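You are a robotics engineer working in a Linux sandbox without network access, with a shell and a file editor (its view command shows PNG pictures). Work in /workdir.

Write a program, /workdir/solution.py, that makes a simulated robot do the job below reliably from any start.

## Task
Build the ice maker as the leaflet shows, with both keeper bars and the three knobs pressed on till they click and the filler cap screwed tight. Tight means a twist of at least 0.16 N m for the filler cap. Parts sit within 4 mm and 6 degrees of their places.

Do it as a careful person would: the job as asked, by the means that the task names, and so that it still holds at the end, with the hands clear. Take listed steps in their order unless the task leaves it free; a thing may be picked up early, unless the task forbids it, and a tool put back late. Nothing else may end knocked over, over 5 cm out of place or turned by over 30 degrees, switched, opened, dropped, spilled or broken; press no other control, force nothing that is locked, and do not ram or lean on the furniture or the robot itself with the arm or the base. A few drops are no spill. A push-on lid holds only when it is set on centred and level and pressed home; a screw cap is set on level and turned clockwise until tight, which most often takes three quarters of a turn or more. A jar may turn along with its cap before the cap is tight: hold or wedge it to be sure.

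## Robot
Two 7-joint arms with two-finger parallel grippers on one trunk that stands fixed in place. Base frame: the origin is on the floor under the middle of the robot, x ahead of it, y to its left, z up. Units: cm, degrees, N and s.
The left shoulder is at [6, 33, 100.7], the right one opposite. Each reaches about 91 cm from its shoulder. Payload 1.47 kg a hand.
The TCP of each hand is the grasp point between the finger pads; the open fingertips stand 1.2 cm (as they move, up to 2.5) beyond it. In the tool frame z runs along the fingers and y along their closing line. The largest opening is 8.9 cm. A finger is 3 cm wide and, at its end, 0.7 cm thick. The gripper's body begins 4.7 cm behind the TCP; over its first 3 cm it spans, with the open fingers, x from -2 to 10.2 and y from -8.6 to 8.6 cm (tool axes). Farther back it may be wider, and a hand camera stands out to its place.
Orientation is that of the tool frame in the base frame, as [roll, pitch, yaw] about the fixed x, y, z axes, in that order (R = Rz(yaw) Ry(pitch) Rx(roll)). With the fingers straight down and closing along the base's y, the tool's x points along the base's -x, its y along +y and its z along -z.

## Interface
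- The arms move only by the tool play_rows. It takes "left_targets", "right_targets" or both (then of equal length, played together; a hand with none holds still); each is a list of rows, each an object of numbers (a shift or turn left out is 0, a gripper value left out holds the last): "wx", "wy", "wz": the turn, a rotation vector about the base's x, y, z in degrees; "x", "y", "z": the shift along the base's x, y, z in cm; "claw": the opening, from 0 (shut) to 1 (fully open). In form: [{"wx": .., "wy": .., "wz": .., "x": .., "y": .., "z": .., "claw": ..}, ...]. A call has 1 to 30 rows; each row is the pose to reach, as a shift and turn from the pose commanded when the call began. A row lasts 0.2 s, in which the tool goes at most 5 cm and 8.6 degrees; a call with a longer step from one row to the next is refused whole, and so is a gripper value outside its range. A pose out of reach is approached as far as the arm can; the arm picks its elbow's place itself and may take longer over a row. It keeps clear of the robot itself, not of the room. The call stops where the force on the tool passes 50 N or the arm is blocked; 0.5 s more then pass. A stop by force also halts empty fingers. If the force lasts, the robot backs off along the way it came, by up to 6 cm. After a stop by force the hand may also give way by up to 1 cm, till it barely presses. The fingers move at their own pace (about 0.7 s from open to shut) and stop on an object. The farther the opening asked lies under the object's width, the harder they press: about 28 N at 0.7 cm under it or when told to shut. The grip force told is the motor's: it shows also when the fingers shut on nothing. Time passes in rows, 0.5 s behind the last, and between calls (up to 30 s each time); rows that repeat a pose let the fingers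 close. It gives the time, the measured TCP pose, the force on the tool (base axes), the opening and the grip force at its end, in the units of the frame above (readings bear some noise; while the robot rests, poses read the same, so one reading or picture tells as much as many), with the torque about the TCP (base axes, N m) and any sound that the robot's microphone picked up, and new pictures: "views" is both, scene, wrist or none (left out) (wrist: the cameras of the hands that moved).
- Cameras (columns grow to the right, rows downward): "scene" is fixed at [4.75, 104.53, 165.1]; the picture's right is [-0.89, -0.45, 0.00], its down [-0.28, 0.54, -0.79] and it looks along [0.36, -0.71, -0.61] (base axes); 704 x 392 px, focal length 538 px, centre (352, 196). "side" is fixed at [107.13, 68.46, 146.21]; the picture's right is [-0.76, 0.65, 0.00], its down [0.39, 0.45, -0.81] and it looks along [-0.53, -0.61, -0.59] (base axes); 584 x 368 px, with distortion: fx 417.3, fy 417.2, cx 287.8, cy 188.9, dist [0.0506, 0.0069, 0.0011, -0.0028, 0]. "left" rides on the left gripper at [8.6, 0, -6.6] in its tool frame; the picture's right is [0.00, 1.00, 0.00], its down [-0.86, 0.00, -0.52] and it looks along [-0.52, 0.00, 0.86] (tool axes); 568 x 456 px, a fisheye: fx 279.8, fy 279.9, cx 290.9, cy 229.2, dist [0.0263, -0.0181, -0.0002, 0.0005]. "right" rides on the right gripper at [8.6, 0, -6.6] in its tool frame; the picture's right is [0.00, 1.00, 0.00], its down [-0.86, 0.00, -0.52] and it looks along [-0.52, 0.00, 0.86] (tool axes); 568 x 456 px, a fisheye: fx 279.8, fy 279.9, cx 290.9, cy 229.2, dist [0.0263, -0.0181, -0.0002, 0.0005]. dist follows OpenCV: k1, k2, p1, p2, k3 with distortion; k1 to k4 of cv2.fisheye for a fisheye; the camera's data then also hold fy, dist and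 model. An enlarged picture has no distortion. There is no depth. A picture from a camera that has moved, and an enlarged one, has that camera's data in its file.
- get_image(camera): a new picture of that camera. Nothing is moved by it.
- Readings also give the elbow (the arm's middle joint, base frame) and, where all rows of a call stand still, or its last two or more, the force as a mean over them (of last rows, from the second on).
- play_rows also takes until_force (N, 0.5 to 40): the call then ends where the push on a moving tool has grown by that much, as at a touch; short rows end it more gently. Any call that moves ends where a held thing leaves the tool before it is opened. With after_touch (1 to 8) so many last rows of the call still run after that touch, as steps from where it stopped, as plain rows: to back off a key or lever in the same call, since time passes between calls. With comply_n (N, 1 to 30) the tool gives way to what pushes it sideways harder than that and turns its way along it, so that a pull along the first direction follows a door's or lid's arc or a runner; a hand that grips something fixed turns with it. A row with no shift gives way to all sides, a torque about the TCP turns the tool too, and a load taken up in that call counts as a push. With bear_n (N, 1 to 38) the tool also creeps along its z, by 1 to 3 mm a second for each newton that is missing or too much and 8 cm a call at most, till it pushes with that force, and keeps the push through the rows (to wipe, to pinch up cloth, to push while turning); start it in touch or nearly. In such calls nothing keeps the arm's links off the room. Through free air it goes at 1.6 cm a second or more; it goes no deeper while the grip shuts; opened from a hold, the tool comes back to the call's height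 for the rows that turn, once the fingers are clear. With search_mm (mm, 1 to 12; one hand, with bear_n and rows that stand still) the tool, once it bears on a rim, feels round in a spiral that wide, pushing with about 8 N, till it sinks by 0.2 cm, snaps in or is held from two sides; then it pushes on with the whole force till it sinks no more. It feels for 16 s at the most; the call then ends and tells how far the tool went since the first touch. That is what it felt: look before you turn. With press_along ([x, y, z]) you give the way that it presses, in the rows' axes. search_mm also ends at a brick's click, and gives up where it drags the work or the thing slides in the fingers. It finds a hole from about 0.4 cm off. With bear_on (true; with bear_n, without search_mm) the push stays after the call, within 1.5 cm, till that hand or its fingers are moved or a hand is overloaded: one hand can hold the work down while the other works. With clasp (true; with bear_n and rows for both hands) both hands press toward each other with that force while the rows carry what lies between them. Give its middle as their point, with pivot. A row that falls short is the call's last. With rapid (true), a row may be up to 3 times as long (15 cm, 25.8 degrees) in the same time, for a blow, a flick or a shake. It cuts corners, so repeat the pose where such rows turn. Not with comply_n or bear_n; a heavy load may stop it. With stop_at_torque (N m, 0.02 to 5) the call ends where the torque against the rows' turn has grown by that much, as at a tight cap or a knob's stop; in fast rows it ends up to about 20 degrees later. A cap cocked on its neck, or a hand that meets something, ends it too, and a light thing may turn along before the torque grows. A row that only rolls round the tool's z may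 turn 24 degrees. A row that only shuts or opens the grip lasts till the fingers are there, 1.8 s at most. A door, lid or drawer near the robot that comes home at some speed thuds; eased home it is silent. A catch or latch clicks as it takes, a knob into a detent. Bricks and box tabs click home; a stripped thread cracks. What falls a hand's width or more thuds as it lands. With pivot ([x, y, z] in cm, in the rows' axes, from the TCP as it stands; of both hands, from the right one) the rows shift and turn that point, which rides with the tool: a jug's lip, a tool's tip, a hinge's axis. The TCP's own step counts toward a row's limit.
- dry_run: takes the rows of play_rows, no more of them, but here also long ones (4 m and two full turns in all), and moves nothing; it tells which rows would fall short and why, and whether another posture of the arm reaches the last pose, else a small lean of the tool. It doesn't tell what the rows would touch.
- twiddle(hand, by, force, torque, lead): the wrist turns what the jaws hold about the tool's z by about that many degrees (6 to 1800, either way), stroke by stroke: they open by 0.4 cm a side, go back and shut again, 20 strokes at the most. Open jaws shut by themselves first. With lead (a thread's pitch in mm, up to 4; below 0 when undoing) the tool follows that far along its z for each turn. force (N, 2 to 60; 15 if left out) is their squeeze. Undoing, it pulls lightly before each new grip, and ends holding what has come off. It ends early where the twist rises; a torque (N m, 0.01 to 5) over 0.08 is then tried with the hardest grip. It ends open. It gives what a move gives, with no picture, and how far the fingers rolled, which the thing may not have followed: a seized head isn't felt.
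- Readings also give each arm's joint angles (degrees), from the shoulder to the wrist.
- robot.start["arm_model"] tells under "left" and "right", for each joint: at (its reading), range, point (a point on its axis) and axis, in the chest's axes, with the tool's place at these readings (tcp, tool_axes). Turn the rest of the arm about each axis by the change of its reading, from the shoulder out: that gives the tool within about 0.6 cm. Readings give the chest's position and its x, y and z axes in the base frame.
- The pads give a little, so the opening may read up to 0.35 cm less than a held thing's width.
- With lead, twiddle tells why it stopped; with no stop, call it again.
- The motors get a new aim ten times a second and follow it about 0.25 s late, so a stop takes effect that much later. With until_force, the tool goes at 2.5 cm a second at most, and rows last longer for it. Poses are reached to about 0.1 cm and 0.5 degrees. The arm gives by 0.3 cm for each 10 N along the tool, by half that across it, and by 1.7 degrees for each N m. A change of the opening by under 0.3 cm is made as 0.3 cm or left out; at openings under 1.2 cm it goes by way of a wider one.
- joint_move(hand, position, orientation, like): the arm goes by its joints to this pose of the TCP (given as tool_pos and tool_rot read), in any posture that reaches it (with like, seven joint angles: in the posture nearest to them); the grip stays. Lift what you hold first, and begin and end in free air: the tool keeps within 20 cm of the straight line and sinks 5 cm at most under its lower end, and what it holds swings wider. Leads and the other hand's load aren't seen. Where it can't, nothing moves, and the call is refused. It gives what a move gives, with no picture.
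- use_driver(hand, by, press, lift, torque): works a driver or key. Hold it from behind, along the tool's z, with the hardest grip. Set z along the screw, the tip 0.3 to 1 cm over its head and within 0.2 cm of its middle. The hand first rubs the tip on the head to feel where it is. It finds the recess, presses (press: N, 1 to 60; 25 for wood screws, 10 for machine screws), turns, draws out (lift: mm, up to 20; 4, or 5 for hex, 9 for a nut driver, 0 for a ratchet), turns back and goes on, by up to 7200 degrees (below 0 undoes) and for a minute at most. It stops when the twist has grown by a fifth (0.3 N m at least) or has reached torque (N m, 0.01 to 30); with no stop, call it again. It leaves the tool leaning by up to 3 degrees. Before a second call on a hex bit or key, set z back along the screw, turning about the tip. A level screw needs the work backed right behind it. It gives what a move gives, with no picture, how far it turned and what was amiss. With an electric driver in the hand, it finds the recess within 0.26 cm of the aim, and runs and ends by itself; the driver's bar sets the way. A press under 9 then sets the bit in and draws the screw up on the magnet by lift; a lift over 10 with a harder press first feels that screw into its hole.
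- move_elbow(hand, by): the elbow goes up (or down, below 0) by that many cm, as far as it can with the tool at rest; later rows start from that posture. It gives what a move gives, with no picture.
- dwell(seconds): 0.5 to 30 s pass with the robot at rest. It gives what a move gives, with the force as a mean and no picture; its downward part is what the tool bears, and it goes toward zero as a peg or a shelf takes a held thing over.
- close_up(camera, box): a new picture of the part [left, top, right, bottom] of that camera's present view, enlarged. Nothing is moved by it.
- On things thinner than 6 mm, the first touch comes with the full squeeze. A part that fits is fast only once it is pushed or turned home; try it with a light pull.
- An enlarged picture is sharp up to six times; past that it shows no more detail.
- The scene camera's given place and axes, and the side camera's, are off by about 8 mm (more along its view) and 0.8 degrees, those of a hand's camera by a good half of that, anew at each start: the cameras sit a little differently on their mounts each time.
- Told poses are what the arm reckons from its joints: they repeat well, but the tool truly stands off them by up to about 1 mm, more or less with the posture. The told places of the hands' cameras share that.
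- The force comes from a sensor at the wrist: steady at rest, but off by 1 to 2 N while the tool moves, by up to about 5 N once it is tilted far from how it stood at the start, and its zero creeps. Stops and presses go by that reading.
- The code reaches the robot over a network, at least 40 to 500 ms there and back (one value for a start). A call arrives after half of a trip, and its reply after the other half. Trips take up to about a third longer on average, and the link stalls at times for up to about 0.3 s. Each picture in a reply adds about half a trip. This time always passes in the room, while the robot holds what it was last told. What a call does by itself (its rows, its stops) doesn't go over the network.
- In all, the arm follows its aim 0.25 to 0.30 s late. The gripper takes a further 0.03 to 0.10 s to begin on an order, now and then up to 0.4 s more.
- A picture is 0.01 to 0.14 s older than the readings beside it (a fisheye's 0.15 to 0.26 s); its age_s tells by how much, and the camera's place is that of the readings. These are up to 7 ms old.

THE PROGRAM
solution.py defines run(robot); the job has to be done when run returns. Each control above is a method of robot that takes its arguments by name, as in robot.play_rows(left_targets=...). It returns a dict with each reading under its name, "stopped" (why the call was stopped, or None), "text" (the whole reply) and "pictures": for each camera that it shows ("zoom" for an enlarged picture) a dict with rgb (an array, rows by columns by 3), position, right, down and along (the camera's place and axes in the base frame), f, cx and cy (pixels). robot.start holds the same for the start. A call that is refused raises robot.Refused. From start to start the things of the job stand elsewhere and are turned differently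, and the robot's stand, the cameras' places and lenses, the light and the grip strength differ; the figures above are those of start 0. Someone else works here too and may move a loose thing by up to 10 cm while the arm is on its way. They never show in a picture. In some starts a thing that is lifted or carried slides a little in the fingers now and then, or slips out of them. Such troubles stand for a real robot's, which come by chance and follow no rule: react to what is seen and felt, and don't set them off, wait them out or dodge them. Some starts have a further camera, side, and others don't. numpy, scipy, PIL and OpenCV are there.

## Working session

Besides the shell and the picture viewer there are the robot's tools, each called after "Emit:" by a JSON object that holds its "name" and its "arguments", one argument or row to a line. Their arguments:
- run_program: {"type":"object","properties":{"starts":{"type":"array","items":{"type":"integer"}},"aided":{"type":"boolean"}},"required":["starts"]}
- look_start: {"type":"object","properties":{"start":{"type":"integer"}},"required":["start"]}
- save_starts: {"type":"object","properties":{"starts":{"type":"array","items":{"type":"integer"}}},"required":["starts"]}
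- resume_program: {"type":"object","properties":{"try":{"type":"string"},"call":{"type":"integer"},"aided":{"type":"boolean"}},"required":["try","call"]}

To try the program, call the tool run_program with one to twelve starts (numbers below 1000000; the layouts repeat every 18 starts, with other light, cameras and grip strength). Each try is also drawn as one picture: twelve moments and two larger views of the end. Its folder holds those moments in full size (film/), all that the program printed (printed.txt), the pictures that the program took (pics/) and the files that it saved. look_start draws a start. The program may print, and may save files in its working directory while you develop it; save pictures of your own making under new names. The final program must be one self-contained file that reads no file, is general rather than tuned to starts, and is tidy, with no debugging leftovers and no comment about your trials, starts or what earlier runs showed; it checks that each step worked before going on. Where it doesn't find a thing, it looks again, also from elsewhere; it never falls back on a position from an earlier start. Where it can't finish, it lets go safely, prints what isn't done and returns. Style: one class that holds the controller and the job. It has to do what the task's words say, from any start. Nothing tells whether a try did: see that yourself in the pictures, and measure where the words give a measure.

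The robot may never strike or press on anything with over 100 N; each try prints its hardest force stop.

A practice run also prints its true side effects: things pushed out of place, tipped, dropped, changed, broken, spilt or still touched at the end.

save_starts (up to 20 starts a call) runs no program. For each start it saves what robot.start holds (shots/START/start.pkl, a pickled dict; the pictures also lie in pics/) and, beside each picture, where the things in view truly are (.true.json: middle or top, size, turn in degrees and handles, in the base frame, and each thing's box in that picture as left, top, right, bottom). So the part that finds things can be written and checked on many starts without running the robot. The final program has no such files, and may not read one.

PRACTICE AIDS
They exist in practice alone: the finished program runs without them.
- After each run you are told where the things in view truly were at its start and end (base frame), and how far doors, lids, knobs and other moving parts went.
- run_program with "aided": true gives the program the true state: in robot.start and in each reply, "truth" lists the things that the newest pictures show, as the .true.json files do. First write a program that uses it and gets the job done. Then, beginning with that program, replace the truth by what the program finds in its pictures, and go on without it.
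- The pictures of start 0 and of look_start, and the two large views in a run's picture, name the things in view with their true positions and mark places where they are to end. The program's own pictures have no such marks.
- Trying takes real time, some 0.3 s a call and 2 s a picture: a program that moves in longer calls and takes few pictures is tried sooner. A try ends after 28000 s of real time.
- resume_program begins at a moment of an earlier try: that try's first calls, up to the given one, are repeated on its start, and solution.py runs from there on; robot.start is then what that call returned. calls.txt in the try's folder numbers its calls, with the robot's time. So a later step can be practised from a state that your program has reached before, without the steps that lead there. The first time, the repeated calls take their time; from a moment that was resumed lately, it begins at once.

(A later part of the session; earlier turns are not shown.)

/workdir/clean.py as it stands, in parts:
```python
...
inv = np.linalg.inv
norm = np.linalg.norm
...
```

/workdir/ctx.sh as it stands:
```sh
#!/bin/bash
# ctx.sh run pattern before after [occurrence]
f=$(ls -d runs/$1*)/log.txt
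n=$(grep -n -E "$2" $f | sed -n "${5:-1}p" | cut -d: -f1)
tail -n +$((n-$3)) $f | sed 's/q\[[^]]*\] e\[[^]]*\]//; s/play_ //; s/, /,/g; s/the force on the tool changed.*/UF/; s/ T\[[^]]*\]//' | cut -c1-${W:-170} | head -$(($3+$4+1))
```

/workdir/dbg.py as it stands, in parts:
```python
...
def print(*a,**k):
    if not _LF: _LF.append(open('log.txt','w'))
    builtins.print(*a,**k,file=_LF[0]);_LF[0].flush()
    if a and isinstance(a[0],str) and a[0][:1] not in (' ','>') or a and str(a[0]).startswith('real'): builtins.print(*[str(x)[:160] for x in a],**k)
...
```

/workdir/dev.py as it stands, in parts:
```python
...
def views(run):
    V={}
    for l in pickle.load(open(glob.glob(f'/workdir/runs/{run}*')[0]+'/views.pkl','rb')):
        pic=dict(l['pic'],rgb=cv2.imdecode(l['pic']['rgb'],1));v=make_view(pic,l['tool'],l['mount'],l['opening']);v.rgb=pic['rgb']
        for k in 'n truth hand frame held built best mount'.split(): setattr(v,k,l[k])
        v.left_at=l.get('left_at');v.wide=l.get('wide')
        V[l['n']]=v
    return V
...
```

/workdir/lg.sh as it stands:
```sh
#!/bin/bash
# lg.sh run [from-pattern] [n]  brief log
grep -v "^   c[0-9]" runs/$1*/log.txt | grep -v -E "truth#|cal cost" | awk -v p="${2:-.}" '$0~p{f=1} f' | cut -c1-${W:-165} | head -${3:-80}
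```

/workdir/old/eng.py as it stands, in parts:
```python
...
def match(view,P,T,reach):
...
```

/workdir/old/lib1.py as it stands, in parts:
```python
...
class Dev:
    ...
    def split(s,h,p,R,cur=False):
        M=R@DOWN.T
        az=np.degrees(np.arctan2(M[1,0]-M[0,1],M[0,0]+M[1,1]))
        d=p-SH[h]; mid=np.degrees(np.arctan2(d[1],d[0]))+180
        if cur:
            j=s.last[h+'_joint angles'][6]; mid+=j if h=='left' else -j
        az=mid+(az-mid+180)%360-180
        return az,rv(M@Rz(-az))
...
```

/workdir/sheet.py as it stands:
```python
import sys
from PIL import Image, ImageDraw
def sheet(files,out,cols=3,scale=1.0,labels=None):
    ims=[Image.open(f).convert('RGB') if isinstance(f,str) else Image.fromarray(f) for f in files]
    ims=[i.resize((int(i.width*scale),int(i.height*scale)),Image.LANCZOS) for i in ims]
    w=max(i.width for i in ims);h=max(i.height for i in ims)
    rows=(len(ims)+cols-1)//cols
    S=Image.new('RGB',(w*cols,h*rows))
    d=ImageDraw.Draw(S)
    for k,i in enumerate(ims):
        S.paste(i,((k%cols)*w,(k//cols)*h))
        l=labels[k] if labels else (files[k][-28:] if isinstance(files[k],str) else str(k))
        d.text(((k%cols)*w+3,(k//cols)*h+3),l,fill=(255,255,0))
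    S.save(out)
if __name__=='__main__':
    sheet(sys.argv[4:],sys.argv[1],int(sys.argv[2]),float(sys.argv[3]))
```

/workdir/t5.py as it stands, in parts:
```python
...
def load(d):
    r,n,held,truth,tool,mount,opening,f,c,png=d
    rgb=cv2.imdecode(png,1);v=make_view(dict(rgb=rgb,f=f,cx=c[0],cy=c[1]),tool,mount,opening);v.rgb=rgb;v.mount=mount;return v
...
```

Emit:
{"name": "run_program", "arguments": {
  "starts": [55,56,57,58],
  "aided": true
}}

```text
start 55: the program ran to its end; ended at 2104 s after 809 calls; force stops 1, the hardest at 50 N; side effects: ice cap is still touched; picture: runs/021_start55/film.png
truly, at the start (base frame, cm): ice maker frame middle [51.2, 10.7, 80.0], turned -25.0 degrees; ice drawer middle [41.3, 43.6, 77.0], turned 98.0 degrees; ice tray middle [58.1, -9.2, 76.5], turned -90.0 degrees; ice tray middle [58.1, -18.0, 76.5], turned -90.0 degrees; ice tray middle [58.2, -26.8, 76.5], turned -90.0 degrees; ice maker cover middle [59.6, 35.6, 76.8], turned -95.0 degrees; water strainer middle [36.5, -23.0, 76.3], turned -90.0 degrees; keeper bar middle [46.6, -18.0, 75.4], turned -90.0 degrees; keeper bar middle [42.4, -18.0, 75.4], turned -90.0 degrees; twist knob middle [36.2, -6.2, 76.2], turned -90.0 degrees; twist knob middle [36.2, -11.8, 76.2], turned -90.0 degrees; twist knob middle [36.2, -17.4, 76.2], turned -90.0 degrees; filler cap middle [35.0, -29.8, 76.3], turned -170.0 degrees; ice maker parts board middle [50.0, -18.0, 74.5], turned -90.0 degrees
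truly, at the end (base frame, cm): ice maker frame middle [42.7, 13.3, 80.0], turned -1.0 degrees; ice drawer middle [42.7, 8.8, 76.7], turned 0.0 degrees; ice tray middle [44.1, 6.3, 76.6], turned 91.0 degrees; ice tray middle [48.6, -1.4, 77.3], turned -13.0 degrees; ice tray middle [57.1, -17.0, 76.5], turned -77.0 degrees; ice maker cover middle [42.6, 13.4, 86.2], turned 179.0 degrees; water strainer middle [42.7, 13.4, 88.2], turned 167.0 degrees; keeper bar middle [46.6, -9.5, 76.4], turned -154.0 degrees; keeper bar middle [42.2, -17.8, 75.4], turned -90.0 degrees; twist knob middle [63.1, -16.6, 78.4], turned -111.0 degrees; twist knob middle [50.8, 4.6, 76.0], turned 76.0 degrees; twist knob middle [48.1, 1.4, 75.4], turned -89.0 degrees; filler cap middle [10.2, -5.2, 16.5], turned 59.0 degrees; ice maker top board middle [50.7, 36.4, 74.4], turned -95.0 degrees; ice maker parts board middle [50.0, -18.0, 74.5], turned -90.0 degrees
drawer: the held thing left the tool (emulated)
drawer: the held thing left the tool (emulated)
tray: the held thing left the tool (emulated)
tray: the frame is not where it was
tray: the held thing left the tool (emulated)
tray: the grip missed
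tray: it rests too high
tray: it rests too high
SKIPPED tray failed 6 times
keeper bar: the held thing left the tool (emulated)
keeper bar: the frame is not where it was
keeper bar: the held thing left the tool (emulated)
keeper bar: the frame is not where it was
keeper bar: the frame is not where it was
keeper bar: the frame is not where it was
SKIPPED keeper bar failed 6 times
knob: tumbled
knob: the held thing left the tool (emulated)
knob: stopped in row 4 (right hand): the force on the tool passed its limit at 50 N (the readings are from after the stop); the commanded pose is now the measur
knob: the fingers met something
knob: it does not sit in its place
knob: the fingers met something
SKIPPED knob failed 6 times
strainer: out of reach
strainer: the held thing left the tool (emulated)
filler cap: out of reach
filler cap: the held thing left the tool (emulated)
filler cap: the arm fell short
filler cap: the fingers met something
filler cap: the fingers met something
filler cap: the fingers met something
SKIPPED filler cap failed 6 times
screwing the cap: it is not to be seen on the neck
screwing the cap: it is not to be seen on the neck
screwing the cap: it is not to be seen on the neck
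Stopped: screwing the cap failed 3 times
Not done: tray, keeper bar, knob, filler cap, screwing the cap tight
real 3713 s, cpu 658 s, pictures 145, calls 800

start 56: the program crashed; ended at 1961 s after 792 calls; force stops 0; side effects: ice drawer on the floor; ice knob1 on the floor; picture: runs/021_start56/film.png
truly, at the start (base frame, cm): ice maker frame middle [65.1, 5.7, 80.0], turned -12.0 degrees; ice drawer middle [53.5, 36.0, 77.0], turned -91.0 degrees; ice tray middle [73.1, -13.7, 76.5], turned -89.0 degrees; ice tray middle [73.3, -22.5, 76.5], turned -89.0 degrees; ice tray middle [73.4, -31.3, 76.5], turned -89.0 degrees; ice maker cover middle [73.6, 31.8, 76.8], turned 94.0 degrees; water strainer middle [51.7, -27.8, 76.3], turned -89.0 degrees; keeper bar middle [61.7, -22.6, 75.4], turned -89.0 degrees; keeper bar middle [57.5, -22.7, 75.4], turned -89.0 degrees; twist knob middle [51.2, -11.0, 76.2], turned -89.0 degrees; twist knob middle [51.2, -16.6, 76.2], turned -89.0 degrees; twist knob middle [51.3, -22.2, 76.2], turned -89.0 degrees; filler cap middle [48.5, -35.5, 76.1], turned 174.0 degrees
truly, at the end (base frame, cm): ice maker frame middle [59.4, 3.7, 80.0], turned 4.0 degrees; ice drawer middle [25.8, 70.6, 2.2], turned 99.0 degrees; ice tray middle [59.4, 2.4, 82.3], turned 3.0 degrees; ice tray middle [57.0, 2.6, 76.2], turned 127.0 degrees; ice tray middle [52.9, 2.1, 82.3], turned 4.0 degrees; ice maker cover middle [59.5, 3.7, 86.2], turned -176.0 degrees; water strainer middle [59.5, 3.8, 88.2], turned -64.0 degrees; keeper bar middle [59.0, 10.0, 83.8], turned -177.0 degrees; keeper bar middle [59.8, -2.6, 83.8], turned -176.0 degrees; twist knob middle [68.2, -4.1, 75.4], turned 0.0 degrees; twist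 knob middle [-139.1, 156.8, 1.4], turned 14.0 degrees; twist knob middle [64.5, -9.2, 76.2], turned -7.0 degrees; filler cap middle [74.0, -30.6, 77.3], turned 90.0 degrees; ice maker parts board middle [65.1, -22.6, 74.5], turned -89.0 degrees; ice maker top board middle [62.5, 35.8, 74.4], turned -91.0 degrees; lemon curd jar middle [51.5, 73.5, 76.1], turned -90.0 degrees
drawer: the held thing left the tool (emulated)
The drawer is not seen to be home.
tray: the held thing left the tool (emulated)
tray: the fingers met something
tray: the held thing left the tool (emulated)
tray: the held thing left the tool (emulated)
keeper bar: the held thing left the tool (emulated)
knob: tumbled
knob: it does not sit in its place
knob: the fingers met something
knob: it does not sit in its place
knob: the fingers met something
knob: the held thing left the tool (emulated)
SKIPPED knob failed 6 times
cover: the held thing left the tool (emulated)
cover: the held thing left the tool (emulated)
strainer: tumbled
filler cap: tumbled
filler cap: the arm fell short
filler cap: it is not to be seen
filler cap: it is not to be seen
real 3481 s, cpu 847 s, pictures 142, calls 784
Traceback (most recent call last):
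  File "solution.py", line 1821, in run
    try: job.run()
         ~~~~~~~^^
  File "solution.py", line 1683, in run
    stage()
    ~~~~~^^
  File "solution.py", line 1673, in build
    self.install(CAP, self.insert_resting)
    ~~~~~~~~~~~~^^^^^^^^^^^^^^^^^^^^^^^^^^
  File "solution.py", line 1814, in install
    try: _install(self,part,insert)
         ~~~~~~~~^^^^^^^^^^^^^^^^^^
  File "solution.py", line 1660, in install
    self.attempts(part.hand, part.name, lambda: insert(part, seat))
    ~~~~~~~~~~~~~^^^^^^^^^^^^^^^^^^^^^^^^^^^^^^^^^^^^^^^^^^^^^^^^^^
  File "solution.py", line 1439, in attempts
    return step()
  File "solution.py", line 1660, in <lambda>
    self.attempts(part.hand, part.name, lambda: insert(part, seat))
                                                ~~~~~~^^^^^^^^^^^^
  File "solution.py", line 1575, in insert_resting
    grip = self.bring(part, seat)
  File "solution.py", line 1757, in g
    r=f(self,*a,**k)
  File "solution.py", line 1459, in bring
    self.grasp(*self.locate(part, self.frame @ seat @ pose(part.aim)))
    ~~~~~~~~~~^^^^^^^^^^^^^^^^^^^^^^^^^^^^^^^^^^^^^^^^^^^^^^^^^^^^^^^^
  File "solution.py", line 1809, in grasp
    part,lying,grip=self.plan_grip(part,lying@pose(turn=Z*180),None)
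    ^^^^^^^^^^^^^^^
TypeError: cannot unpack non-iterable NoneType object

start 57: the program crashed; ended at 1299 s after 634 calls; force stops 0; side effects: ice drawer on the floor; picture: runs/021_start57/film.png
truly, at the start (base frame, cm): ice maker frame middle [54.8, 4.8, 80.0], turned -1.0 degrees; ice drawer middle [47.3, 34.0, 77.0], turned -93.0 degrees; ice tray middle [63.1, -14.2, 76.5], turned -90.0 degrees; ice tray middle [63.1, -23.0, 76.5], turned -90.0 degrees; ice tray middle [63.1, -31.8, 76.5], turned -90.0 degrees; ice maker cover middle [65.2, 32.9, 76.8], turned -93.0 degrees; water strainer middle [41.5, -28.0, 76.3], turned -90.0 degrees; keeper bar middle [51.6, -23.0, 75.4], turned -90.0 degrees; keeper bar middle [47.4, -23.0, 75.4], turned -90.0 degrees; twist knob middle [41.2, -11.2, 76.2], turned -90.0 degrees; twist knob middle [41.2, -16.8, 76.2], turned -90.0 degrees; twist knob middle [41.2, -22.4, 76.2], turned -90.0 degrees; filler cap middle [41.5, -34.4, 76.3], turned -90.0 degrees; ice maker parts board middle [55.0, -23.0, 74.5], turned -90.0 degrees; ice maker top board middle [56.3, 33.5, 74.4], turned -93.0 degrees
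truly, at the end (base frame, cm): ice maker frame middle [49.5, 8.2, 80.0], turned -2.0 degrees; ice drawer middle [22.7, 52.8, 2.2], turned -65.0 degrees; ice tray middle [56.0, 6.9, 82.3], turned -2.0 degrees; ice tray middle [49.4, 7.1, 82.4], turned -2.0 degrees; ice tray middle [42.8, 7.4, 82.3], turned -2.0 degrees; ice maker cover middle [51.3, 24.1, 76.8], turned 173.0 degrees; water strainer middle [46.1, 8.4, 82.9], turned 79.0 degrees; keeper bar middle [49.7, 14.5, 83.8], turned 178.0 degrees; keeper bar middle [49.2, 1.9, 83.8], turned 178.0 degrees; twist knob middle [65.6, -31.6, 75.9], turned -82.0 degrees; twist knob middle [41.2, -16.8, 76.2], turned -90.0 degrees; twist knob middle [41.2, -22.4, 76.2], turned -90.0 degrees; filler cap middle [64.7, -15.2, 77.3], turned -97.0 degrees; ice maker parts board middle [55.0, -23.0, 74.5], turned -90.0 degrees; ice maker leaflet middle [88.7, 10.7, 87.3], turned -89.0 degrees; ice maker top board middle [56.3, 33.5, 74.4], turned -93.0 degrees
to be home.
tray: the held thing left the tool (emulated)
tray: the held thing left the tool (emulated)
tray: the held thing left the tool (emulated)
tray: the held thing left the tool (emulated)
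knob: tumbled
knob: the arm fell short
knob: the arm fell short
knob: the arm fell short
knob: the arm fell short
knob: the arm fell short
SKIPPED knob failed 6 times
cover: the held thing left the tool (emulated)
cover: the fingers met something
cover: the grip missed
cover: the held thing left the tool (emulated)
cover: the grip missed
cover: the frame is not where it was
SKIPPED cover failed 6 times
strainer: tumbled
strainer: it does not sit in its place
strainer: the held thing left the tool (emulated)
strainer: it does not sit in its place
strainer: it does not sit in its place
strainer: it does not sit in its place
SKIPPED strainer failed 6 times
filler cap: tumbled
real 2321 s, cpu 408 s, pictures 112, calls 626
Traceback (most recent call last):
  File "solution.py", line 1821, in run
    try: job.run()
         ~~~~~~~^^
  File "solution.py", line 1683, in run
    stage()
    ~~~~~^^
  File "solution.py", line 1673, in build
    self.install(CAP, self.insert_resting)
    ~~~~~~~~~~~~^^^^^^^^^^^^^^^^^^^^^^^^^^
  File "solution.py", line 1814, in install
    try: _install(self,part,insert)
         ~~~~~~~~^^^^^^^^^^^^^^^^^^
  File "solution.py", line 1660, in install
    self.attempts(part.hand, part.name, lambda: insert(part, seat))
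    ~~~~~~~~~~~~~^^^^^^^^^^^^^^^^^^^^^^^^^^^^^^^^^^^^^^^^^^^^^^^^^^
  File "solution.py", line 1439, in attempts
    return step()
  File "solution.py", line 1660, in <lambda>
    self.attempts(part.hand, part.name, lambda: insert(part, seat))
                                                ~~~~~~^^^^^^^^^^^^
  File "solution.py", line 1575, in insert_resting
    grip = self.bring(part, seat)
  File "solution.py", line 1757, in g
    r=f(self,*a,**k)
  File "solution.py", line 1459, in bring
    self.grasp(*self.locate(part, self.frame @ seat @ pose(part.aim)))
    ~~~~~~~~~~^^^^^^^^^^^^^^^^^^^^^^^^^^^^^^^^^^^^^^^^^^^^^^^^^^^^^^^^
  File "solution.py", line 1809, in grasp
    part,lying,grip=self.plan_grip(part,lying@pose(turn=Z*180),None)
    ^^^^^^^^^^^^^^^
TypeError: cannot unpack non-iterable NoneType object

start 58: the program ran to its end; ended at 1821 s after 835 calls; force stops 1, the hardest at 50 N; side effects: none; picture: runs/021_start58/film.png
truly, at the start (base frame, cm): ice maker frame middle [64.6, 16.3, 80.0], turned -4.0 degrees; ice drawer middle [51.4, 43.9, 77.0], turned -100.0 degrees; ice tray middle [68.1, -9.2, 76.5], turned -90.0 degrees; ice tray middle [68.1, -18.0, 76.5], turned -90.0 degrees; ice tray middle [68.2, -26.8, 76.5], turned -90.0 degrees; ice maker cover middle [69.1, 40.8, 76.8], turned -100.0 degrees; water strainer middle [46.5, -23.0, 76.3], turned -90.0 degrees; keeper bar middle [56.6, -18.0, 75.4], turned -90.0 degrees; keeper bar middle [52.8, -8.6, 75.4], turned -94.0 degrees; twist knob middle [46.2, -6.2, 76.2], turned -90.0 degrees; twist knob middle [46.2, -11.8, 76.2], turned -90.0 degrees; twist knob middle [46.2, -17.4, 76.2], turned -90.0 degrees; filler cap middle [46.5, -29.4, 76.3], turned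 -90.0 degrees; ice maker parts board middle [60.0, -18.0, 74.5], turned -90.0 degrees
truly, at the end (base frame, cm): ice maker frame middle [65.1, 8.0, 80.0], turned -1.0 degrees; ice drawer middle [65.0, 7.3, 76.7], turned -1.0 degrees; ice tray middle [68.1, -9.1, 76.5], turned -91.0 degrees; ice tray middle [68.1, -16.0, 76.5], turned -91.0 degrees; ice tray middle [68.2, -26.8, 76.5], turned -90.0 degrees; ice maker cover middle [65.2, 7.9, 86.2], turned 179.0 degrees; water strainer middle [65.3, 7.9, 88.2], turned 31.0 degrees; keeper bar middle [65.0, 1.7, 83.8], turned 179.0 degrees; keeper bar middle [65.2, 14.3, 83.8], turned 179.0 degrees; twist knob middle [56.8, -1.4, 75.1], turned 50.0 degrees; twist knob middle [74.6, -2.6, 75.4], turned -100.0 degrees; twist knob middle [46.2, -17.4, 76.2], turned -89.0 degrees; filler cap middle [65.2, 7.9, 88.8], turned -131.0 degrees; ice maker top board middle [60.3, 42.3, 74.4], turned -100.0 degrees; ice maker parts board middle [60.0, -18.0, 74.5], turned -90.0 degrees
tray: it is not to be seen
tray: it is not to be seen
tray: it is not to be seen
tray: it is not to be seen
tray: it is not to be seen
tray: it is not to be seen
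SKIPPED tray failed 6 times
keeper bar: the held thing left the tool (emulated)
keeper bar: the held thing left the tool (emulated)
keeper bar: the fingers met something
keeper bar: the fingers met something
keeper bar: the held thing left the tool (emulated)
knob: tumbled
knob: the held thing left the tool (emulated)
knob: it does not sit in its place
knob: the grip missed
knob: the grip missed
knob: the fingers met something
SKIPPED knob failed 6 times
strainer: tumbled
strainer: the held thing left the tool (emulated)
filler cap: tumbled
filler cap: the fingers met something
filler cap: the held thing left the tool (emulated)
Not done: tray, knob
real 3285 s, cpu 731 s, pictures 145, calls 829
```

```bash
cd /workdir && W=150 ./lg.sh 021_start58 "CAL left" 50 | grep -v "drawer at" | head -36; grep -E "edge|frame \[" runs/021_start58/log.txt | head -3
```

```text
  CAL left [0.645, -0.64, 0.201] [0.171, -0.134, 0.466] frame [58.461, 13.537, 73.996] -90.33
  faces_right True
> bring drawer [0.0, 0.0, 0.5, 0]
> examine drawer [51.4, 44.4, 75.1, -100] [43.1, 13.6, 75.4, -90]
> aim [0.0, 0.0, 0.5, 0]
  HELD [0.04, -7.19, 3.44] [-179.4, -0.3, -0.0]
> push_drawer_home 
    fit#11 asm at [58.6, 13.48, 74.05] [0.0, -0.0, -90.0] moved [0.14, -0.06, 0.06] [-0.0, -0.0, 0.3] a0.94 n987 t1.00 kNone s1.22
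    fit#12 asm at [59.07, 13.42, 74.05] [0.0, -0.0, -90.4] moved [0.46, -0.06, 0.05] [-0.0, -0.0, -0.4] a0.95 n985 t1.00 kNone s1.23
> lift_frame_to [64.5, 10.0, 74.0, 0]
> examine frame [59.1, 13.4, 74.0, -90] [64.5, 10.0, 74.0, 0]
    fit#13 frame at [58.98, 13.51, 73.99] [-0.1, -0.0, -90.3] moved [-0.08, 0.1, -0.01] [-0.1, 0.1, 0.1] a0.91 n699 t1.00 kNone s1.19
  LOWER rest 0.00 rel [0.09, -0.11, 0.0]
> calibrate  
    fit#14 frame at [64.3, 9.89, 74.39] [0.4, -0.4, -0.4] moved [-0.2, -0.11, 0.39] [0.4, -0.4, -0.4] a0.96 n748 t1.00 kNone s1.24
    fit#15 frame at [64.38, 10.01, 74.4] [-0.3, -0.2, -0.4] moved [-0.12, 0.01, 0.41] [-0.3, -0.2, -0.4] a0.96 n888 t1.00 kNone s1.25
    fit#16 frame at [64.68, 9.72, 74.32] [0.4, 0.0, -0.3] moved [0.18, -0.28, 0.32] [0.4, 0.0, -0.3] a0.97 n718 t1.00 kNone s1.26
    fit#17 frame at [64.67, 10.08, 74.4] [0.4, 0.1, -0.4] moved [0.17, 0.08, 0.41] [0.4, 0.1, -0.4] a0.94 n915 t1.00 kNone s1.23
    fit#14 frame at [64.49, 10.04, 74.0] [0.2, -0.0, -0.5] moved [-0.02, 0.02, 0.02] [0.2, -0.1, -0.0] a0.96 n749 t1.00 kNone s1.25
    fit#15 frame at [64.52, 10.01, 73.96] [0.0, -0.0, -0.4] moved [0.01, -0.0, -0.02] [0.0, -0.0, -0.0] a0.96 n902 t1.00 kNone s1.25
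    fit#16 frame at [64.53, 10.0, 73.99] [0.1, -0.1, -0.4] moved [0.02, -0.02, 0.01] [0.1, -0.1, -0.0] a0.98 n730 t1.00 kNone s1.26
    fit#17 frame at [64.52, 10.03, 73.95] [0.0, -0.1, -0.3] moved [0.01, 0.02, -0.03] [0.0, -0.1, 0.1] a0.94 n915 t1.00 kNone s1.23
  CAL right [-0.251, -0.393, 0.391] [-0.376, 0.198, 0.079] frame [64.509, 10.016, 73.984] -0.41
> push_drawer_home 
    fit#18 asm at [64.51, 9.97, 73.98] [0.0, -0.1, -0.4] moved [0.0, -0.04, -0.01] [0.0, -0.1, 0.0] a0.97 n976 t1.00 kNone s1.25
  edge 38.5 wood -0.18987718 frame [63.81, 16.87, 74.0] -3.937304459041401
> examine frame [63.8, 16.9, 74.0, -4] [58.5, 14.0, 74.0, -90]
  CAL left [0.645, -0.64, 0.201] [0.171, -0.134, 0.466] frame [58.461, 13.537, 73.996] -90.33
```

```bash
cd /workdir && for r in 56 57; do ./ctx.sh 021_start$r "DROP" 3 26 | grep -v "drawer at.*a0\.[0-4]"| cut -c1-150; echo; done
```

```text
   c45 l [46.97,36.08,83.37] [-179.8,0.2,-91.3] F[0.1,-0.1,0.1] w4.03  t80  
   c46 l [47.04,36.17,78.48] [-179.7,-0.3,-91.3] F[-0.1,-0.1,0.3] w4.03  t83 {'until_force': 5} 
   c47 l [47.03,36.16,78.48] [-179.7,-0.3,-91.3] F[-0.3,-0.1,0.5] w1.68  t85  
  DROP at row 13 0
   c48 l [43.18,16.44,91.65] [180.0,-0.2,-90.6] F[-0.3,0.0,0.1] w0.00  t90  
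drawer: the held thing left the tool (emulated)
> recover 
   c49 l [43.18,16.44,91.65] [180.0,-0.2,-90.6] F[-0.1,0.1,0.0] w1.49  t91  
> find_frame 
   c50 l [43.11,16.41,98.01] [180.0,-0.2,-90.6] F[0.1,0.0,-0.1] w1.49  t92  
   c51 joint l [58.17,7.54,98.02] [180.0,-19.9,-0.1] F[0.2,0.3,-0.2] w1.49  t95  
   c52 l [58.07,7.52,96.87] [-179.9,-20.1,-0.1] F[0.1,0.1,0.0] w8.83  t96  
    truth#10 [('frame',[64.0,7.5,80.0],-90.0,0)]
> push_drawer_home 
   c54 l [58.07,7.54,98.0] [-180.0,-20.1,-0.1] F[-0.1,-0.3,-0.1] w8.83  t98  
   c55 joint l [46.27,7.65,98.01] [-179.8,-34.9,-0.3] F[0.0,0.2,0.0] w8.83  t100  
   c56 l [46.37,7.6,90.31] [180.0,-35.0,-0.1] F[-0.1,0.0,-0.1] w8.83  t102  
    truth#11 [('frame',[64.0,7.5,80.0],-90.0,0)]
    fit#11 asm at [64.01,7.51,74.01] [0.0,-0.0,-90.3] moved [-0.01,-0.02,-0.0] [-0.0,-0.0,0.0] a0.92 n990 t1.00 kNone s1.21
    fit#11 drawer at [64.53,7.49,74.75] [1.2,-0.6,-90.6] moved [0.52,-0.03,0.24] [0.4,-1.1,-0.3] a0.55 n300 t0.00 k0.79 s0.56
> lift_frame_to [57.0,6.0,74.0,0]
> examine frame [64.0,7.5,74.0,-90] [57.0,6.0,74.0,0]
   c58 l [46.32,7.59,98.05] [179.8,-35.1,-0.4] F[0.0,-0.2,-0.2] w8.83  t104  

   c45 l [40.81,34.34,83.47] [179.8,0.1,-93.6] F[0.1,0.2,-0.1] w4.04  t83  
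   c46 l [40.81,34.47,78.42] [-180.0,-0.2,-94.0] F[-0.1,0.1,0.1] w4.04  t86 {'until_force': 5} 
   c47 l [40.81,34.48,78.43] [-179.8,-0.2,-93.9] F[0.4,0.2,0.0] w1.72  t87  
  DROP at row 12 0
   c48 l [35.22,16.86,91.58] [180.0,-0.2,-91.8] F[0.0,0.2,-0.1] w0.00  t92  
drawer: the held thing left the tool (emulated)
> recover 
   c49 l [35.22,16.86,91.58] [180.0,-0.2,-91.8] F[0.0,0.3,-0.2] w1.48  t93  
> find_frame 
   c50 l [35.27,16.89,98.07] [180.0,-0.2,-91.8] F[-0.1,0.1,-0.2] w1.48  t94  
   c51 joint l [49.25,7.84,98.02] [179.9,-20.1,0.2] F[0.2,0.3,-0.5] w1.48  t98  
   c52 l [49.23,7.98,96.97] [180.0,-20.0,-0.1] F[0.1,0.2,-0.3] w8.88  t99  
    truth#10 [('frame',[55.1,7.9,80.0],-90.0,0)]
> push_drawer_home 
   c54 l [49.21,7.91,98.03] [180.0,-20.0,-0.1] F[0.1,0.3,-0.5] w8.88  t101  
   c55 joint l [37.37,8.08,98.02] [179.7,-34.9,-0.3] F[0.1,0.4,-0.6] w8.88  t103  
   c56 l [37.47,7.99,90.35] [-179.7,-35.3,-1.0] F[0.1,0.5,-0.5] w8.88  t104  
    truth#11 [('frame',[55.1,7.9,80.0],-90.0,0)]
    fit#11 asm at [55.12,7.83,73.98] [-0.0,0.1,-90.6] moved [0.01,-0.01,-0.06] [0.0,0.0,0.1] a0.84 n986 t1.00 kNone s1.12
    fit#11 drawer at [55.19,7.86,74.68] [0.5,-0.2,-90.6] moved [0.06,0.03,0.14] [0.2,-0.5,0.0] a0.58 n370 t0.00 k0.48 s0.60
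    fit#11 drawer at [54.99,7.9,74.61] [0.8,-0.1,-92.3] moved [1.86,0.06,0.14] [0.4,-0.2,-1.7] a0.51 n406 t0.00 k0.32 s0.47
> lift_frame_to [47.0,5.0,74.0,0]
> examine frame [55.1,7.8,74.0,-91] [47.0,5.0,74.0,0]
   c58 l [37.48,8.06,98.09] [-179.8,-35.3,-1.0] F[0.3,0.5,-0.5] w8.88  t107  
```

```bash
cd /workdir && ls runs/021_start56/film | head -20; python sheet.py /tmp/s.png 3 0.75 runs/021_start56/f009.jpg runs/021_start56/f010.jpg runs/021_start56/f011.jpg runs/021_start57/f010.jpg runs/021_start58/f019.jpg runs/021_start58/f020.jpg; grep -E "spot#(19|2[0-3])" runs/021_start58/log.txt | cut -c1-200; ./ctx.sh 021_start58 "^tray: it is not" 30 0 | grep -v "^   c" | cut -c1-200
```

```text
00_0s.png
01_60s.png
02_108s.png
03_179s.png
04_297s.png
05_471s.png
06_650s.png
07_851s.png
08_1082s.png
09_1334s.png
10_1664s.png
11_1961s.png
  spot#19 [('tray', [69.3, -9.2, 74.8], -90, 1.34), ('tray', [69.3, -26.8, 74.8], -90, 1.33), ('tray', [69.3, -18.0, 74.8], -90, 1.3)]
  spot#19 [('keeper bar', [56.6, -18.1, 74.8], 90, 1.26), ('keeper bar', [52.8, -8.7, 74.8], 86, 1.09)]
  spot#19 [('knob', [45.9, -17.3, 75.4], -91, 1.16), ('knob', [46.2, -11.6, 76.0], 178, 1.15), ('knob', [45.9, -6.0, 75.4], -90, 1.06)]
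  spot#19 [('strainer', [46.5, -23.1, 74.8], 0, 1.32)]
  spot#19 [('filler cap', [46.5, -29.5, 74.8], 0, 1.07)]
  spot#20 [('tray', [69.3, -9.2, 74.8], -90, 1.36), ('tray', [69.3, -18.0, 74.8], -90, 1.33)]
  spot#21 [('tray', [69.3, -9.3, 74.8], -90, 1.33), ('tray', [69.3, -26.9, 74.8], -90, 1.33), ('tray', [69.3, -18.1, 74.8], -90, 1.33)]
  spot#22 [('tray', [69.3, -9.3, 74.8], -90, 1.32)]
  spot#23 [('tray', [69.3, -17.9, 74.8], -90, 1.34), ('tray', [69.3, -26.8, 74.8], -90, 1.26)]
> examine tray [69.3,-26.8,74.8,-90] [71.1,9.9,86.5,0]
    truth#21 [('tray',[68.1,-9.2,76.5],-90.0,90)]
  spot#21 [('tray',[69.3,-9.3,74.8],-90,1.33),('tray',[69.3,-26.9,74.8],-90,1.33),('tray',[69.3,-18.1,74.8],-90,1.33)]
> examine tray [69.3,-9.3,74.8,-90] [71.1,9.9,86.5,0]
> examine tray [69.3,-18.1,74.8,-90] [71.1,9.9,86.5,0]
> examine tray [69.3,-26.9,74.8,-90] [71.1,9.9,86.5,0]
    truth#22 [('drawer',[64.4,9.2,76.7],-1.0,0)]
  spot#22 [('tray',[69.3,-9.3,74.8],-90,1.32)]
> examine tray [69.3,-9.3,74.8,-90] [71.1,9.9,86.5,0]
    truth#23 [('tray',[68.2,-26.8,76.5],-90.0,90)]
  spot#23 [('tray',[69.3,-17.9,74.8],-90,1.34),('tray',[69.3,-26.8,74.8],-90,1.26)]
> examine tray [69.3,-17.9,74.8,-90] [71.1,9.9,86.5,0]
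> examine tray [69.3,-26.8,74.8,-90] [71.1,9.9,86.5,0]
    truth#24 [('bar',[52.8,-8.6,75.4],-94.0,0),('knob',[46.2,-6.2,76.2],-90.0,90),('knob',[46.2,-11.8,76.2],-90.0,90),('knob',[46.2,-17.4,76.2],-90.0,90)]
  spot#24 []
    truth#25 []
  spot#25 []
    truth#26 [('strainer',[46.5,-23.0,76.3],-90.0,0),('cap',[46.5,-29.4,76.3],-90.0,0)]
  spot#26 []
tray: it is not to be seen
```

View /tmp/s.png

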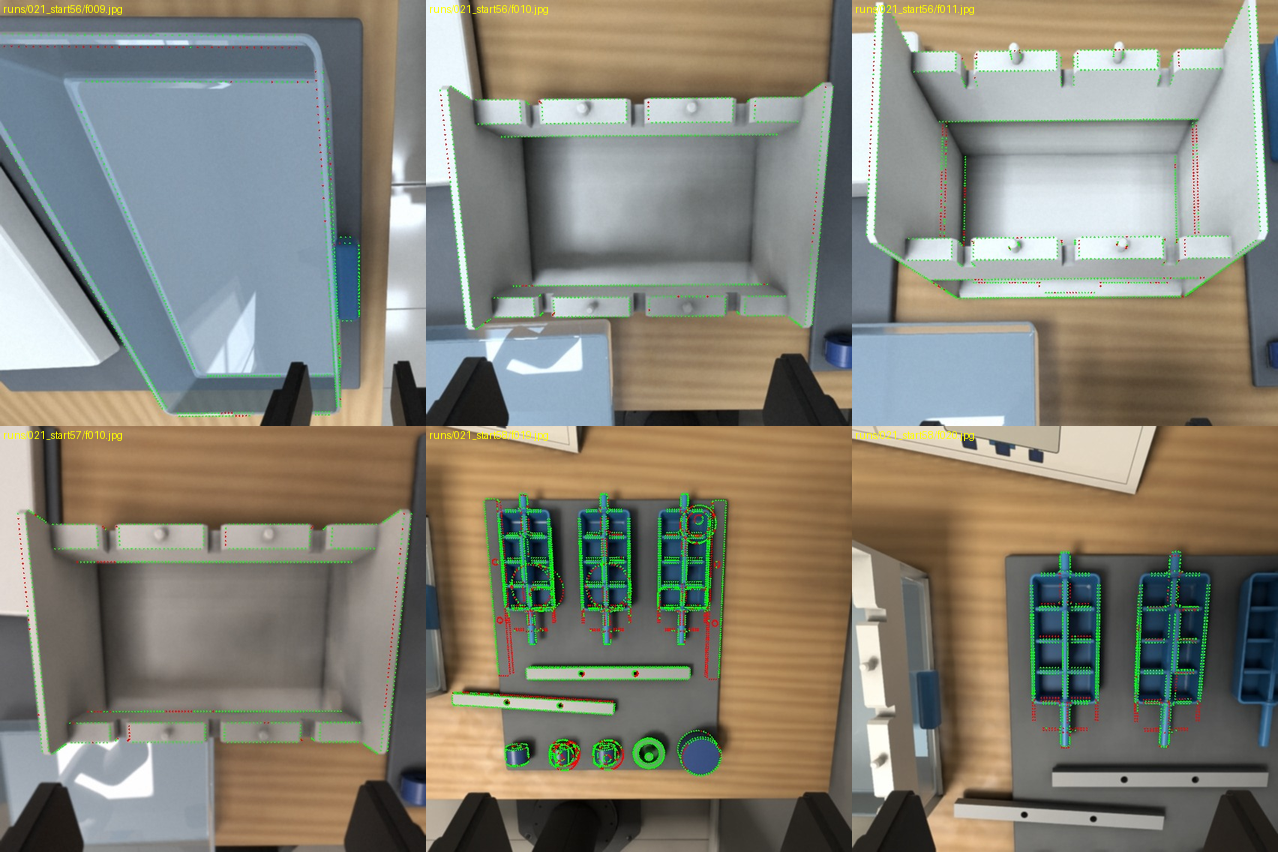

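```bash
cd /workdir && cat > ev.sh <<'E'
#!/bin/bash
# ev.sh run from-pattern n : events only
awk -v p="$2" '$0~p{f=1} f' runs/$1*/log.txt | grep -E "DROP|TUMB|FLIP|^[a-zS]|truth#|spot#|^> (examine|tip_over|put_back)|LOWER|PRESS|REJ" | grep -v "\[\]$" | sed 's/, /,/g; s/\.0,/,/g; s/\.0\]/]/g; s/'"'"'//g; s/the force on the tool changed.*/UF/' | awk -v only="$4" '!/truth#/ || $0~only' | cut -c1-${W:-190} | head -${3:-50}
E
chmod +x ev.sh; ./ev.sh 021_start55 "CAL right" 62 tray | tail -n +6
```

```text
> examine tray [59.3,-9.2,74.8,-90] [48.7,11.1,86.6,0]
    truth#30 [(tray,[58.1,-9.2,76.5],-90,90)]
    truth#31 [(tray,[48.7,8,88.3],1,90)]
  LOWER rest -0.01 rel [6.56,0.04,6.54]
    truth#32 [(tray,[48.7,9.9,82.3],0,90)]
> examine tray [59.3,-18,74.8,-90] [42.2,11,86.6,0]
    truth#33 [(tray,[58.1,-18,76.5],-90,90)]
  DROP at row 13 0
tray: the held thing left the tool (emulated)
    truth#35 [(tray,[48.5,-1.7,77.3],10,86)]
  spot#35 [(tray,[51.2,8.9,74.8],-177,0.88)]
> examine tray [51.2,8.9,74.8,-177] [42.1,11,86.6,0]
  spot#37 [(tray,[45.7,10.6,78.4],3,1.1)]
> examine tray [45.7,10.6,78.4,3] [42.1,11,86.6,0]
    truth#38 [(frame,[40,10.8,80],1,0),(drawer,[40,10,76.7],1,0),(tray,[46.6,9.8,82.3],1,90)]
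    truth#39 [(frame,[40,10.8,80],1,0),(tray,[42.1,8,88.5],0,91)]
tray: the frame is not where it was
> put_back
> examine tray [46.6,10.9,80.5,1] [40.1,10.9,86.6,1]
    truth#41 [(frame,[40.1,10.8,80],1,0),(tray,[46.6,9.8,82.3],1,90)]
  spot#42 [(tray,[46.7,8.6,80.5],-179,1.13),(tray,[46.9,13.2,74.7],3,1.05)]
> examine tray [46.7,8.6,80.5,-179] [40.1,10.9,86.6,1]
    truth#43 [(tray,[46.6,9.8,82.3],1,90)]
  DROP at row 18 0
tray: the held thing left the tool (emulated)
    truth#44 [(frame,[40.1,10.8,80],1,0),(drawer,[40,10.1,76.7],1,0),(tray,[42.6,10.5,78.4],34,83)]
    truth#45 [(frame,[40.1,10.8,80],1,0),(drawer,[40,10.1,76.7],1,0),(tray,[42.6,10.5,78.4],34,83)]
  spot#45 [(tray,[49.1,-0.5,76.9],-52,0.86),(tray,[49.9,8.4,76.8],-174,0.82)]
> examine tray [49.1,-0.5,76.9,-52] [40.2,10.8,86.6,1]
    truth#46 [(tray,[48.5,-1.7,77.3],10,86)]
    truth#47 [(tray,[48.5,-1.7,77.3],10,86)]
> examine tray [59.3,-26.8,74.8,-90] [40.2,10.8,86.6,1]
    truth#48 [(tray,[58.2,-26.8,76.5],-90,90)]
tray: the grip missed
    truth#49 [(frame,[40.1,10.8,80],1,0),(drawer,[40,10.1,76.7],1,0),(tray,[42.6,10.5,78.4],34,83)]
    truth#50 [(frame,[40.1,10.8,80],1,0),(drawer,[40,10.1,76.7],1,0),(tray,[42.6,10.5,78.4],34,83)]
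  spot#50 [(tray,[50.8,8.7,74.5],6,0.89),(tray,[49.1,-0.7,76.6],-53,0.84)]
> examine tray [50.8,8.7,74.5,6] [40.1,10.9,86.6,1]
  spot#52 [(tray,[49.3,-1,75.3],-52,0.87),(tray,[40.7,11.5,73.3],72,0.84)]
> examine tray [40.7,11.5,73.3,72] [40.1,10.9,86.6,1]
    truth#53 [(frame,[40.1,10.8,80],1,0),(drawer,[40,10.1,76.7],1,0),(tray,[42.6,10.5,78.4],34,83)]
> examine tray [49.3,-1,75.3,-52] [40.1,10.9,86.6,1]
    truth#54 [(tray,[48.5,-1.7,77.3],10,86)]
  spot#55 [(tray,[49,9.5,79],-179,1.07)]
> examine tray [49,9.5,79,-179] [40.1,10.9,86.6,1]
    truth#56 [(tray,[42.6,10.5,78.4],34,83)]
    truth#57 [(tray,[42.6,10.5,78.4],34,83)]
  spot#58 [(tray,[49.4,-0.6,76.1],-52,0.81)]
> examine tray [49.4,-0.6,76.1,-52] [40.1,10.9,86.6,1]
    truth#59 [(tray,[48.5,-1.7,77.3],10,86)]
    truth#60 [(tray,[56.9,-17,76.5],-79,90)]
  spot#60 [(tray,[58.1,-16.8,74.8],-79,1.28)]
> examine tray [58.1,-16.8,74.8,-79] [40.1,10.9,86.6,1]
    truth#61 [(tray,[56.9,-17,76.5],-79,90)]
    truth#62 [(frame,[40.1,10.8,80],1,0),(tray,[40.2,7.7,88.4],1,90)]
  LOWER rest 0.60 rel [0.04,-0.04,7.15]
tray: it rests too high
```

```bash
cd /workdir && cat > land.py <<'E'
# landing poses after each drop
import sys,re,pickle,glob,ast,numpy as np
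for run in sys.argv[1:]:
    d=glob.glob(f'runs/{run}*')[0];L=open(d+'/log.txt').read().split('\n');V={l['n']:l for l in pickle.load(open(d+'/views.pkl','rb'))}
    n=0
    for i,l in enumerate(L):
        m=re.search(r'#(\d+)',l)
        if m: n=int(m[1])
        if 'DROP at' in l or 'TUMBLED' in l or (re.match(r'\w.*left the tool;',l)):
            name=next(x for x in L[i:] if re.match(r'[a-z]',x)).split(':')[0].split()[-1]
            k=next((k for k in sorted(V) if k>n and V[k]['left_at'] is not None),None)
            if k is None: continue
            at=V[k]['left_at'][:3,3];fr=V[k]['frame'];rel=(np.linalg.inv(fr)@V[k]['left_at'])[:3,3];out=None
            for j in range(k,k+5):
                c=[t for t in (V.get(j,{}).get('truth') or []) if t['name'].endswith(name) and np.linalg.norm(np.array(t['centre'][:2])-at[:2])<14]
                if c: t=min(c,key=lambda t:np.linalg.norm(np.array(t['centre'][:2])-at[:2]));out=(j,t['centre'],t['yaw'],t['tilt']);break
            print(run[4:],name,'T' if 'TUMB' in l else 'D','at',at.round(0),'rel',rel.round(0),'->',out)
E
python land.py 021_start55 021_start56 021_start57 021_start58 | sed 's/  */ /g; s/\. / /g'; python sheet.py /tmp/s.png 4 0.6 runs/021_start55/f035.jpg runs/021_start55/f046.jpg runs/021_start55/f045.jpg runs/021_start55/f056.jpg
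```

```text
start55 drawer D at [40 37 80.] rel [-28 -15 6.] -> (10, [42.0, 38.2, 77.0], 72.0, 0)
start55 drawer D at [41 34 84.] rel [-26 -14 10.] -> (16, [42.0, 34.2, 77.9], 55.0, 7)
start55 tray D at [49 -2 88.] rel [ 7 -13 14.] -> (34, [48.5, -1.7, 77.3], 10.0, 86)
start55 tray D at [43 9 88.] rel [ 3 -2 14.] -> (44, [42.6, 10.5, 78.4], 34.0, 83)
start55 bar D at [42 3 88.] rel [ 2 -8 14.] -> (65, [45.7, -7.2, 76.3], -141.0, 96)
start55 bar D at [40 6 88.] rel [ 0 -4 14.] -> None
start55 knob T at [ 61 -17 83.] rel [ 19 -33 9.] -> (80, [63.1, -16.6, 78.4], -111.0, 90)
start55 knob D at [44 -2 88.] rel [ 3 -18 14.] -> (83, [49.1, 6.0, 75.4], 100.0, 90)
start55 strainer D at [38 -7 94.] rel [ -6 -21 20.] -> (101, [34.4, -12.6, 76.6], -25.0, 80)
start55 cap D at [39 2 95.] rel [ -5 -11 21.] -> None
start56 drawer D at [50 16 88.] rel [ -9 -14 14.] -> (10, [46.6, 20.4, 76.8], -89.0, 3)
start56 tray D at [57 4 88.] rel [-0 -2 14.] -> (23, [54.4, 5.7, 76.2], 127.0, 90)
start56 tray D at [60 4 88.] rel [ 3 -2 14.] -> (31, [61.4, 4.8, 82.5], 57.0, 61)
start56 tray D at [ 61 -12 88.] rel [ 4 -18 14.] -> (38, [66.2, -19.1, 76.5], -1.0, 90)
start56 bar D at [ 61 -19 86.] rel [ 4 -25 12.] -> (44, [61.4, -20.3, 75.4], -98.0, 0)
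start56 knob T at [ 59 -23 83.] rel [ 2 -29 9.] -> (51, [58.4, -22.9, 75.9], -99.0, 180)
start56 knob D at [63 16 91.] rel [ 4 12 17.] -> None
start56 cover D at [63 16 91.] rel [ 4 12 17.] -> (85, [59.7, 19.9, 76.6], 9.0, 3)
start56 cover D at [60 19 91.] rel [ 1 15 17.] -> (88, [59.4, 19.5, 76.6], 7.0, 4)
start56 strainer T at [ 70 -17 83.] rel [ 10 -22 9.] -> (94, [70.5, -17.1, 76.3], -97.0, 0)
start56 cap T at [ 77 -12 83.] rel [ 17 -18 9.] -> (100, [71.6, -15.9, 76.3], 59.0, 180)
start57 drawer D at [42 17 88.] rel [ -9 -13 14.] -> (10, [40.7, 18.1, 76.8], -90.0, 3)
start57 tray D at [ 64 -13 88.] rel [ 17 -18 14.] -> (20, [62.8, -13.9, 76.5], -86.0, 90)
start57 tray D at [ 63 -21 80.] rel [ 16 -26 6.] -> (26, [63.2, -23.1, 76.5], -90.0, 90)
start57 tray D at [ 59 -15 86.] rel [ 12 -20 12.] -> (29, [58.4, -16.4, 76.5], -64.0, 90)
start57 tray D at [ 54 -17 84.] rel [ 7 -22 10.] -> (35, [55.8, -20.1, 77.2], -23.0, 87)
start57 knob T at [ 67 -32 83.] rel [ 20 -36 9.] -> (45, [65.6, -31.6, 75.9], -82.0, 180)
start57 cover D at [47 11 91.] rel [ 0 6 17.] -> (61, [51.3, 24.0, 76.8], -180.0, 180)
start57 cover D at [48 10 91.] rel [-0 6 17.] -> None
start57 strainer T at [ 63 -14 83.] rel [ 16 -22 9.] -> (88, [63.9, -14.1, 76.3], -82.0, 0)
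start57 strainer D at [46 7 94.] rel [-3 -2 20.] -> (96, [46.6, 7.4, 83.0], -156.0, 30)
start57 cap T at [ 67 -15 83.] rel [ 18 -22 9.] -> (110, [64.7, -15.2, 77.3], -97.0, 90)
start58 bar D at [55 -4 88.] rel [ -9 -14 14.] -> (68, [52.7, -5.4, 79.6], -113.0, 153)
start58 bar D at [ 57 -15 86.] rel [ -7 -25 12.] -> (73, [57.3, -15.7, 75.4], -98.0, 0)
start58 bar D at [62 -2 88.] rel [ -3 -12 14.] -> (82, [61.3, -5.5, 75.4], -143.0, 0)
start58 knob T at [54 -7 84.] rel [-10 -17 10.] -> (87, [54.8, -5.8, 76.2], -40.0, 90)
start58 knob D at [61 -5 88.] rel [ -3 -15 14.] -> (90, [56.8, -1.4, 75.1], 50.0, 180)
start58 strainer T at [ 61 -14 83.] rel [ -3 -22 9.] -> (117, [61.7, -12.9, 76.3], -19.0, 0)
start58 strainer D at [ 62 -13 94.] rel [ -3 -21 20.] -> (120, [60.2, -11.5, 76.3], 32.0, 0)
start58 cap T at [56 -9 83.] rel [ -9 -17 9.] -> (126, [50.0, -10.8, 76.3], -24.0, 180)
start58 cap D at [53 -9 90.] rel [-12 -17 16.] -> (140, [52.8, -9.0, 76.3], 42.0, 0)
```

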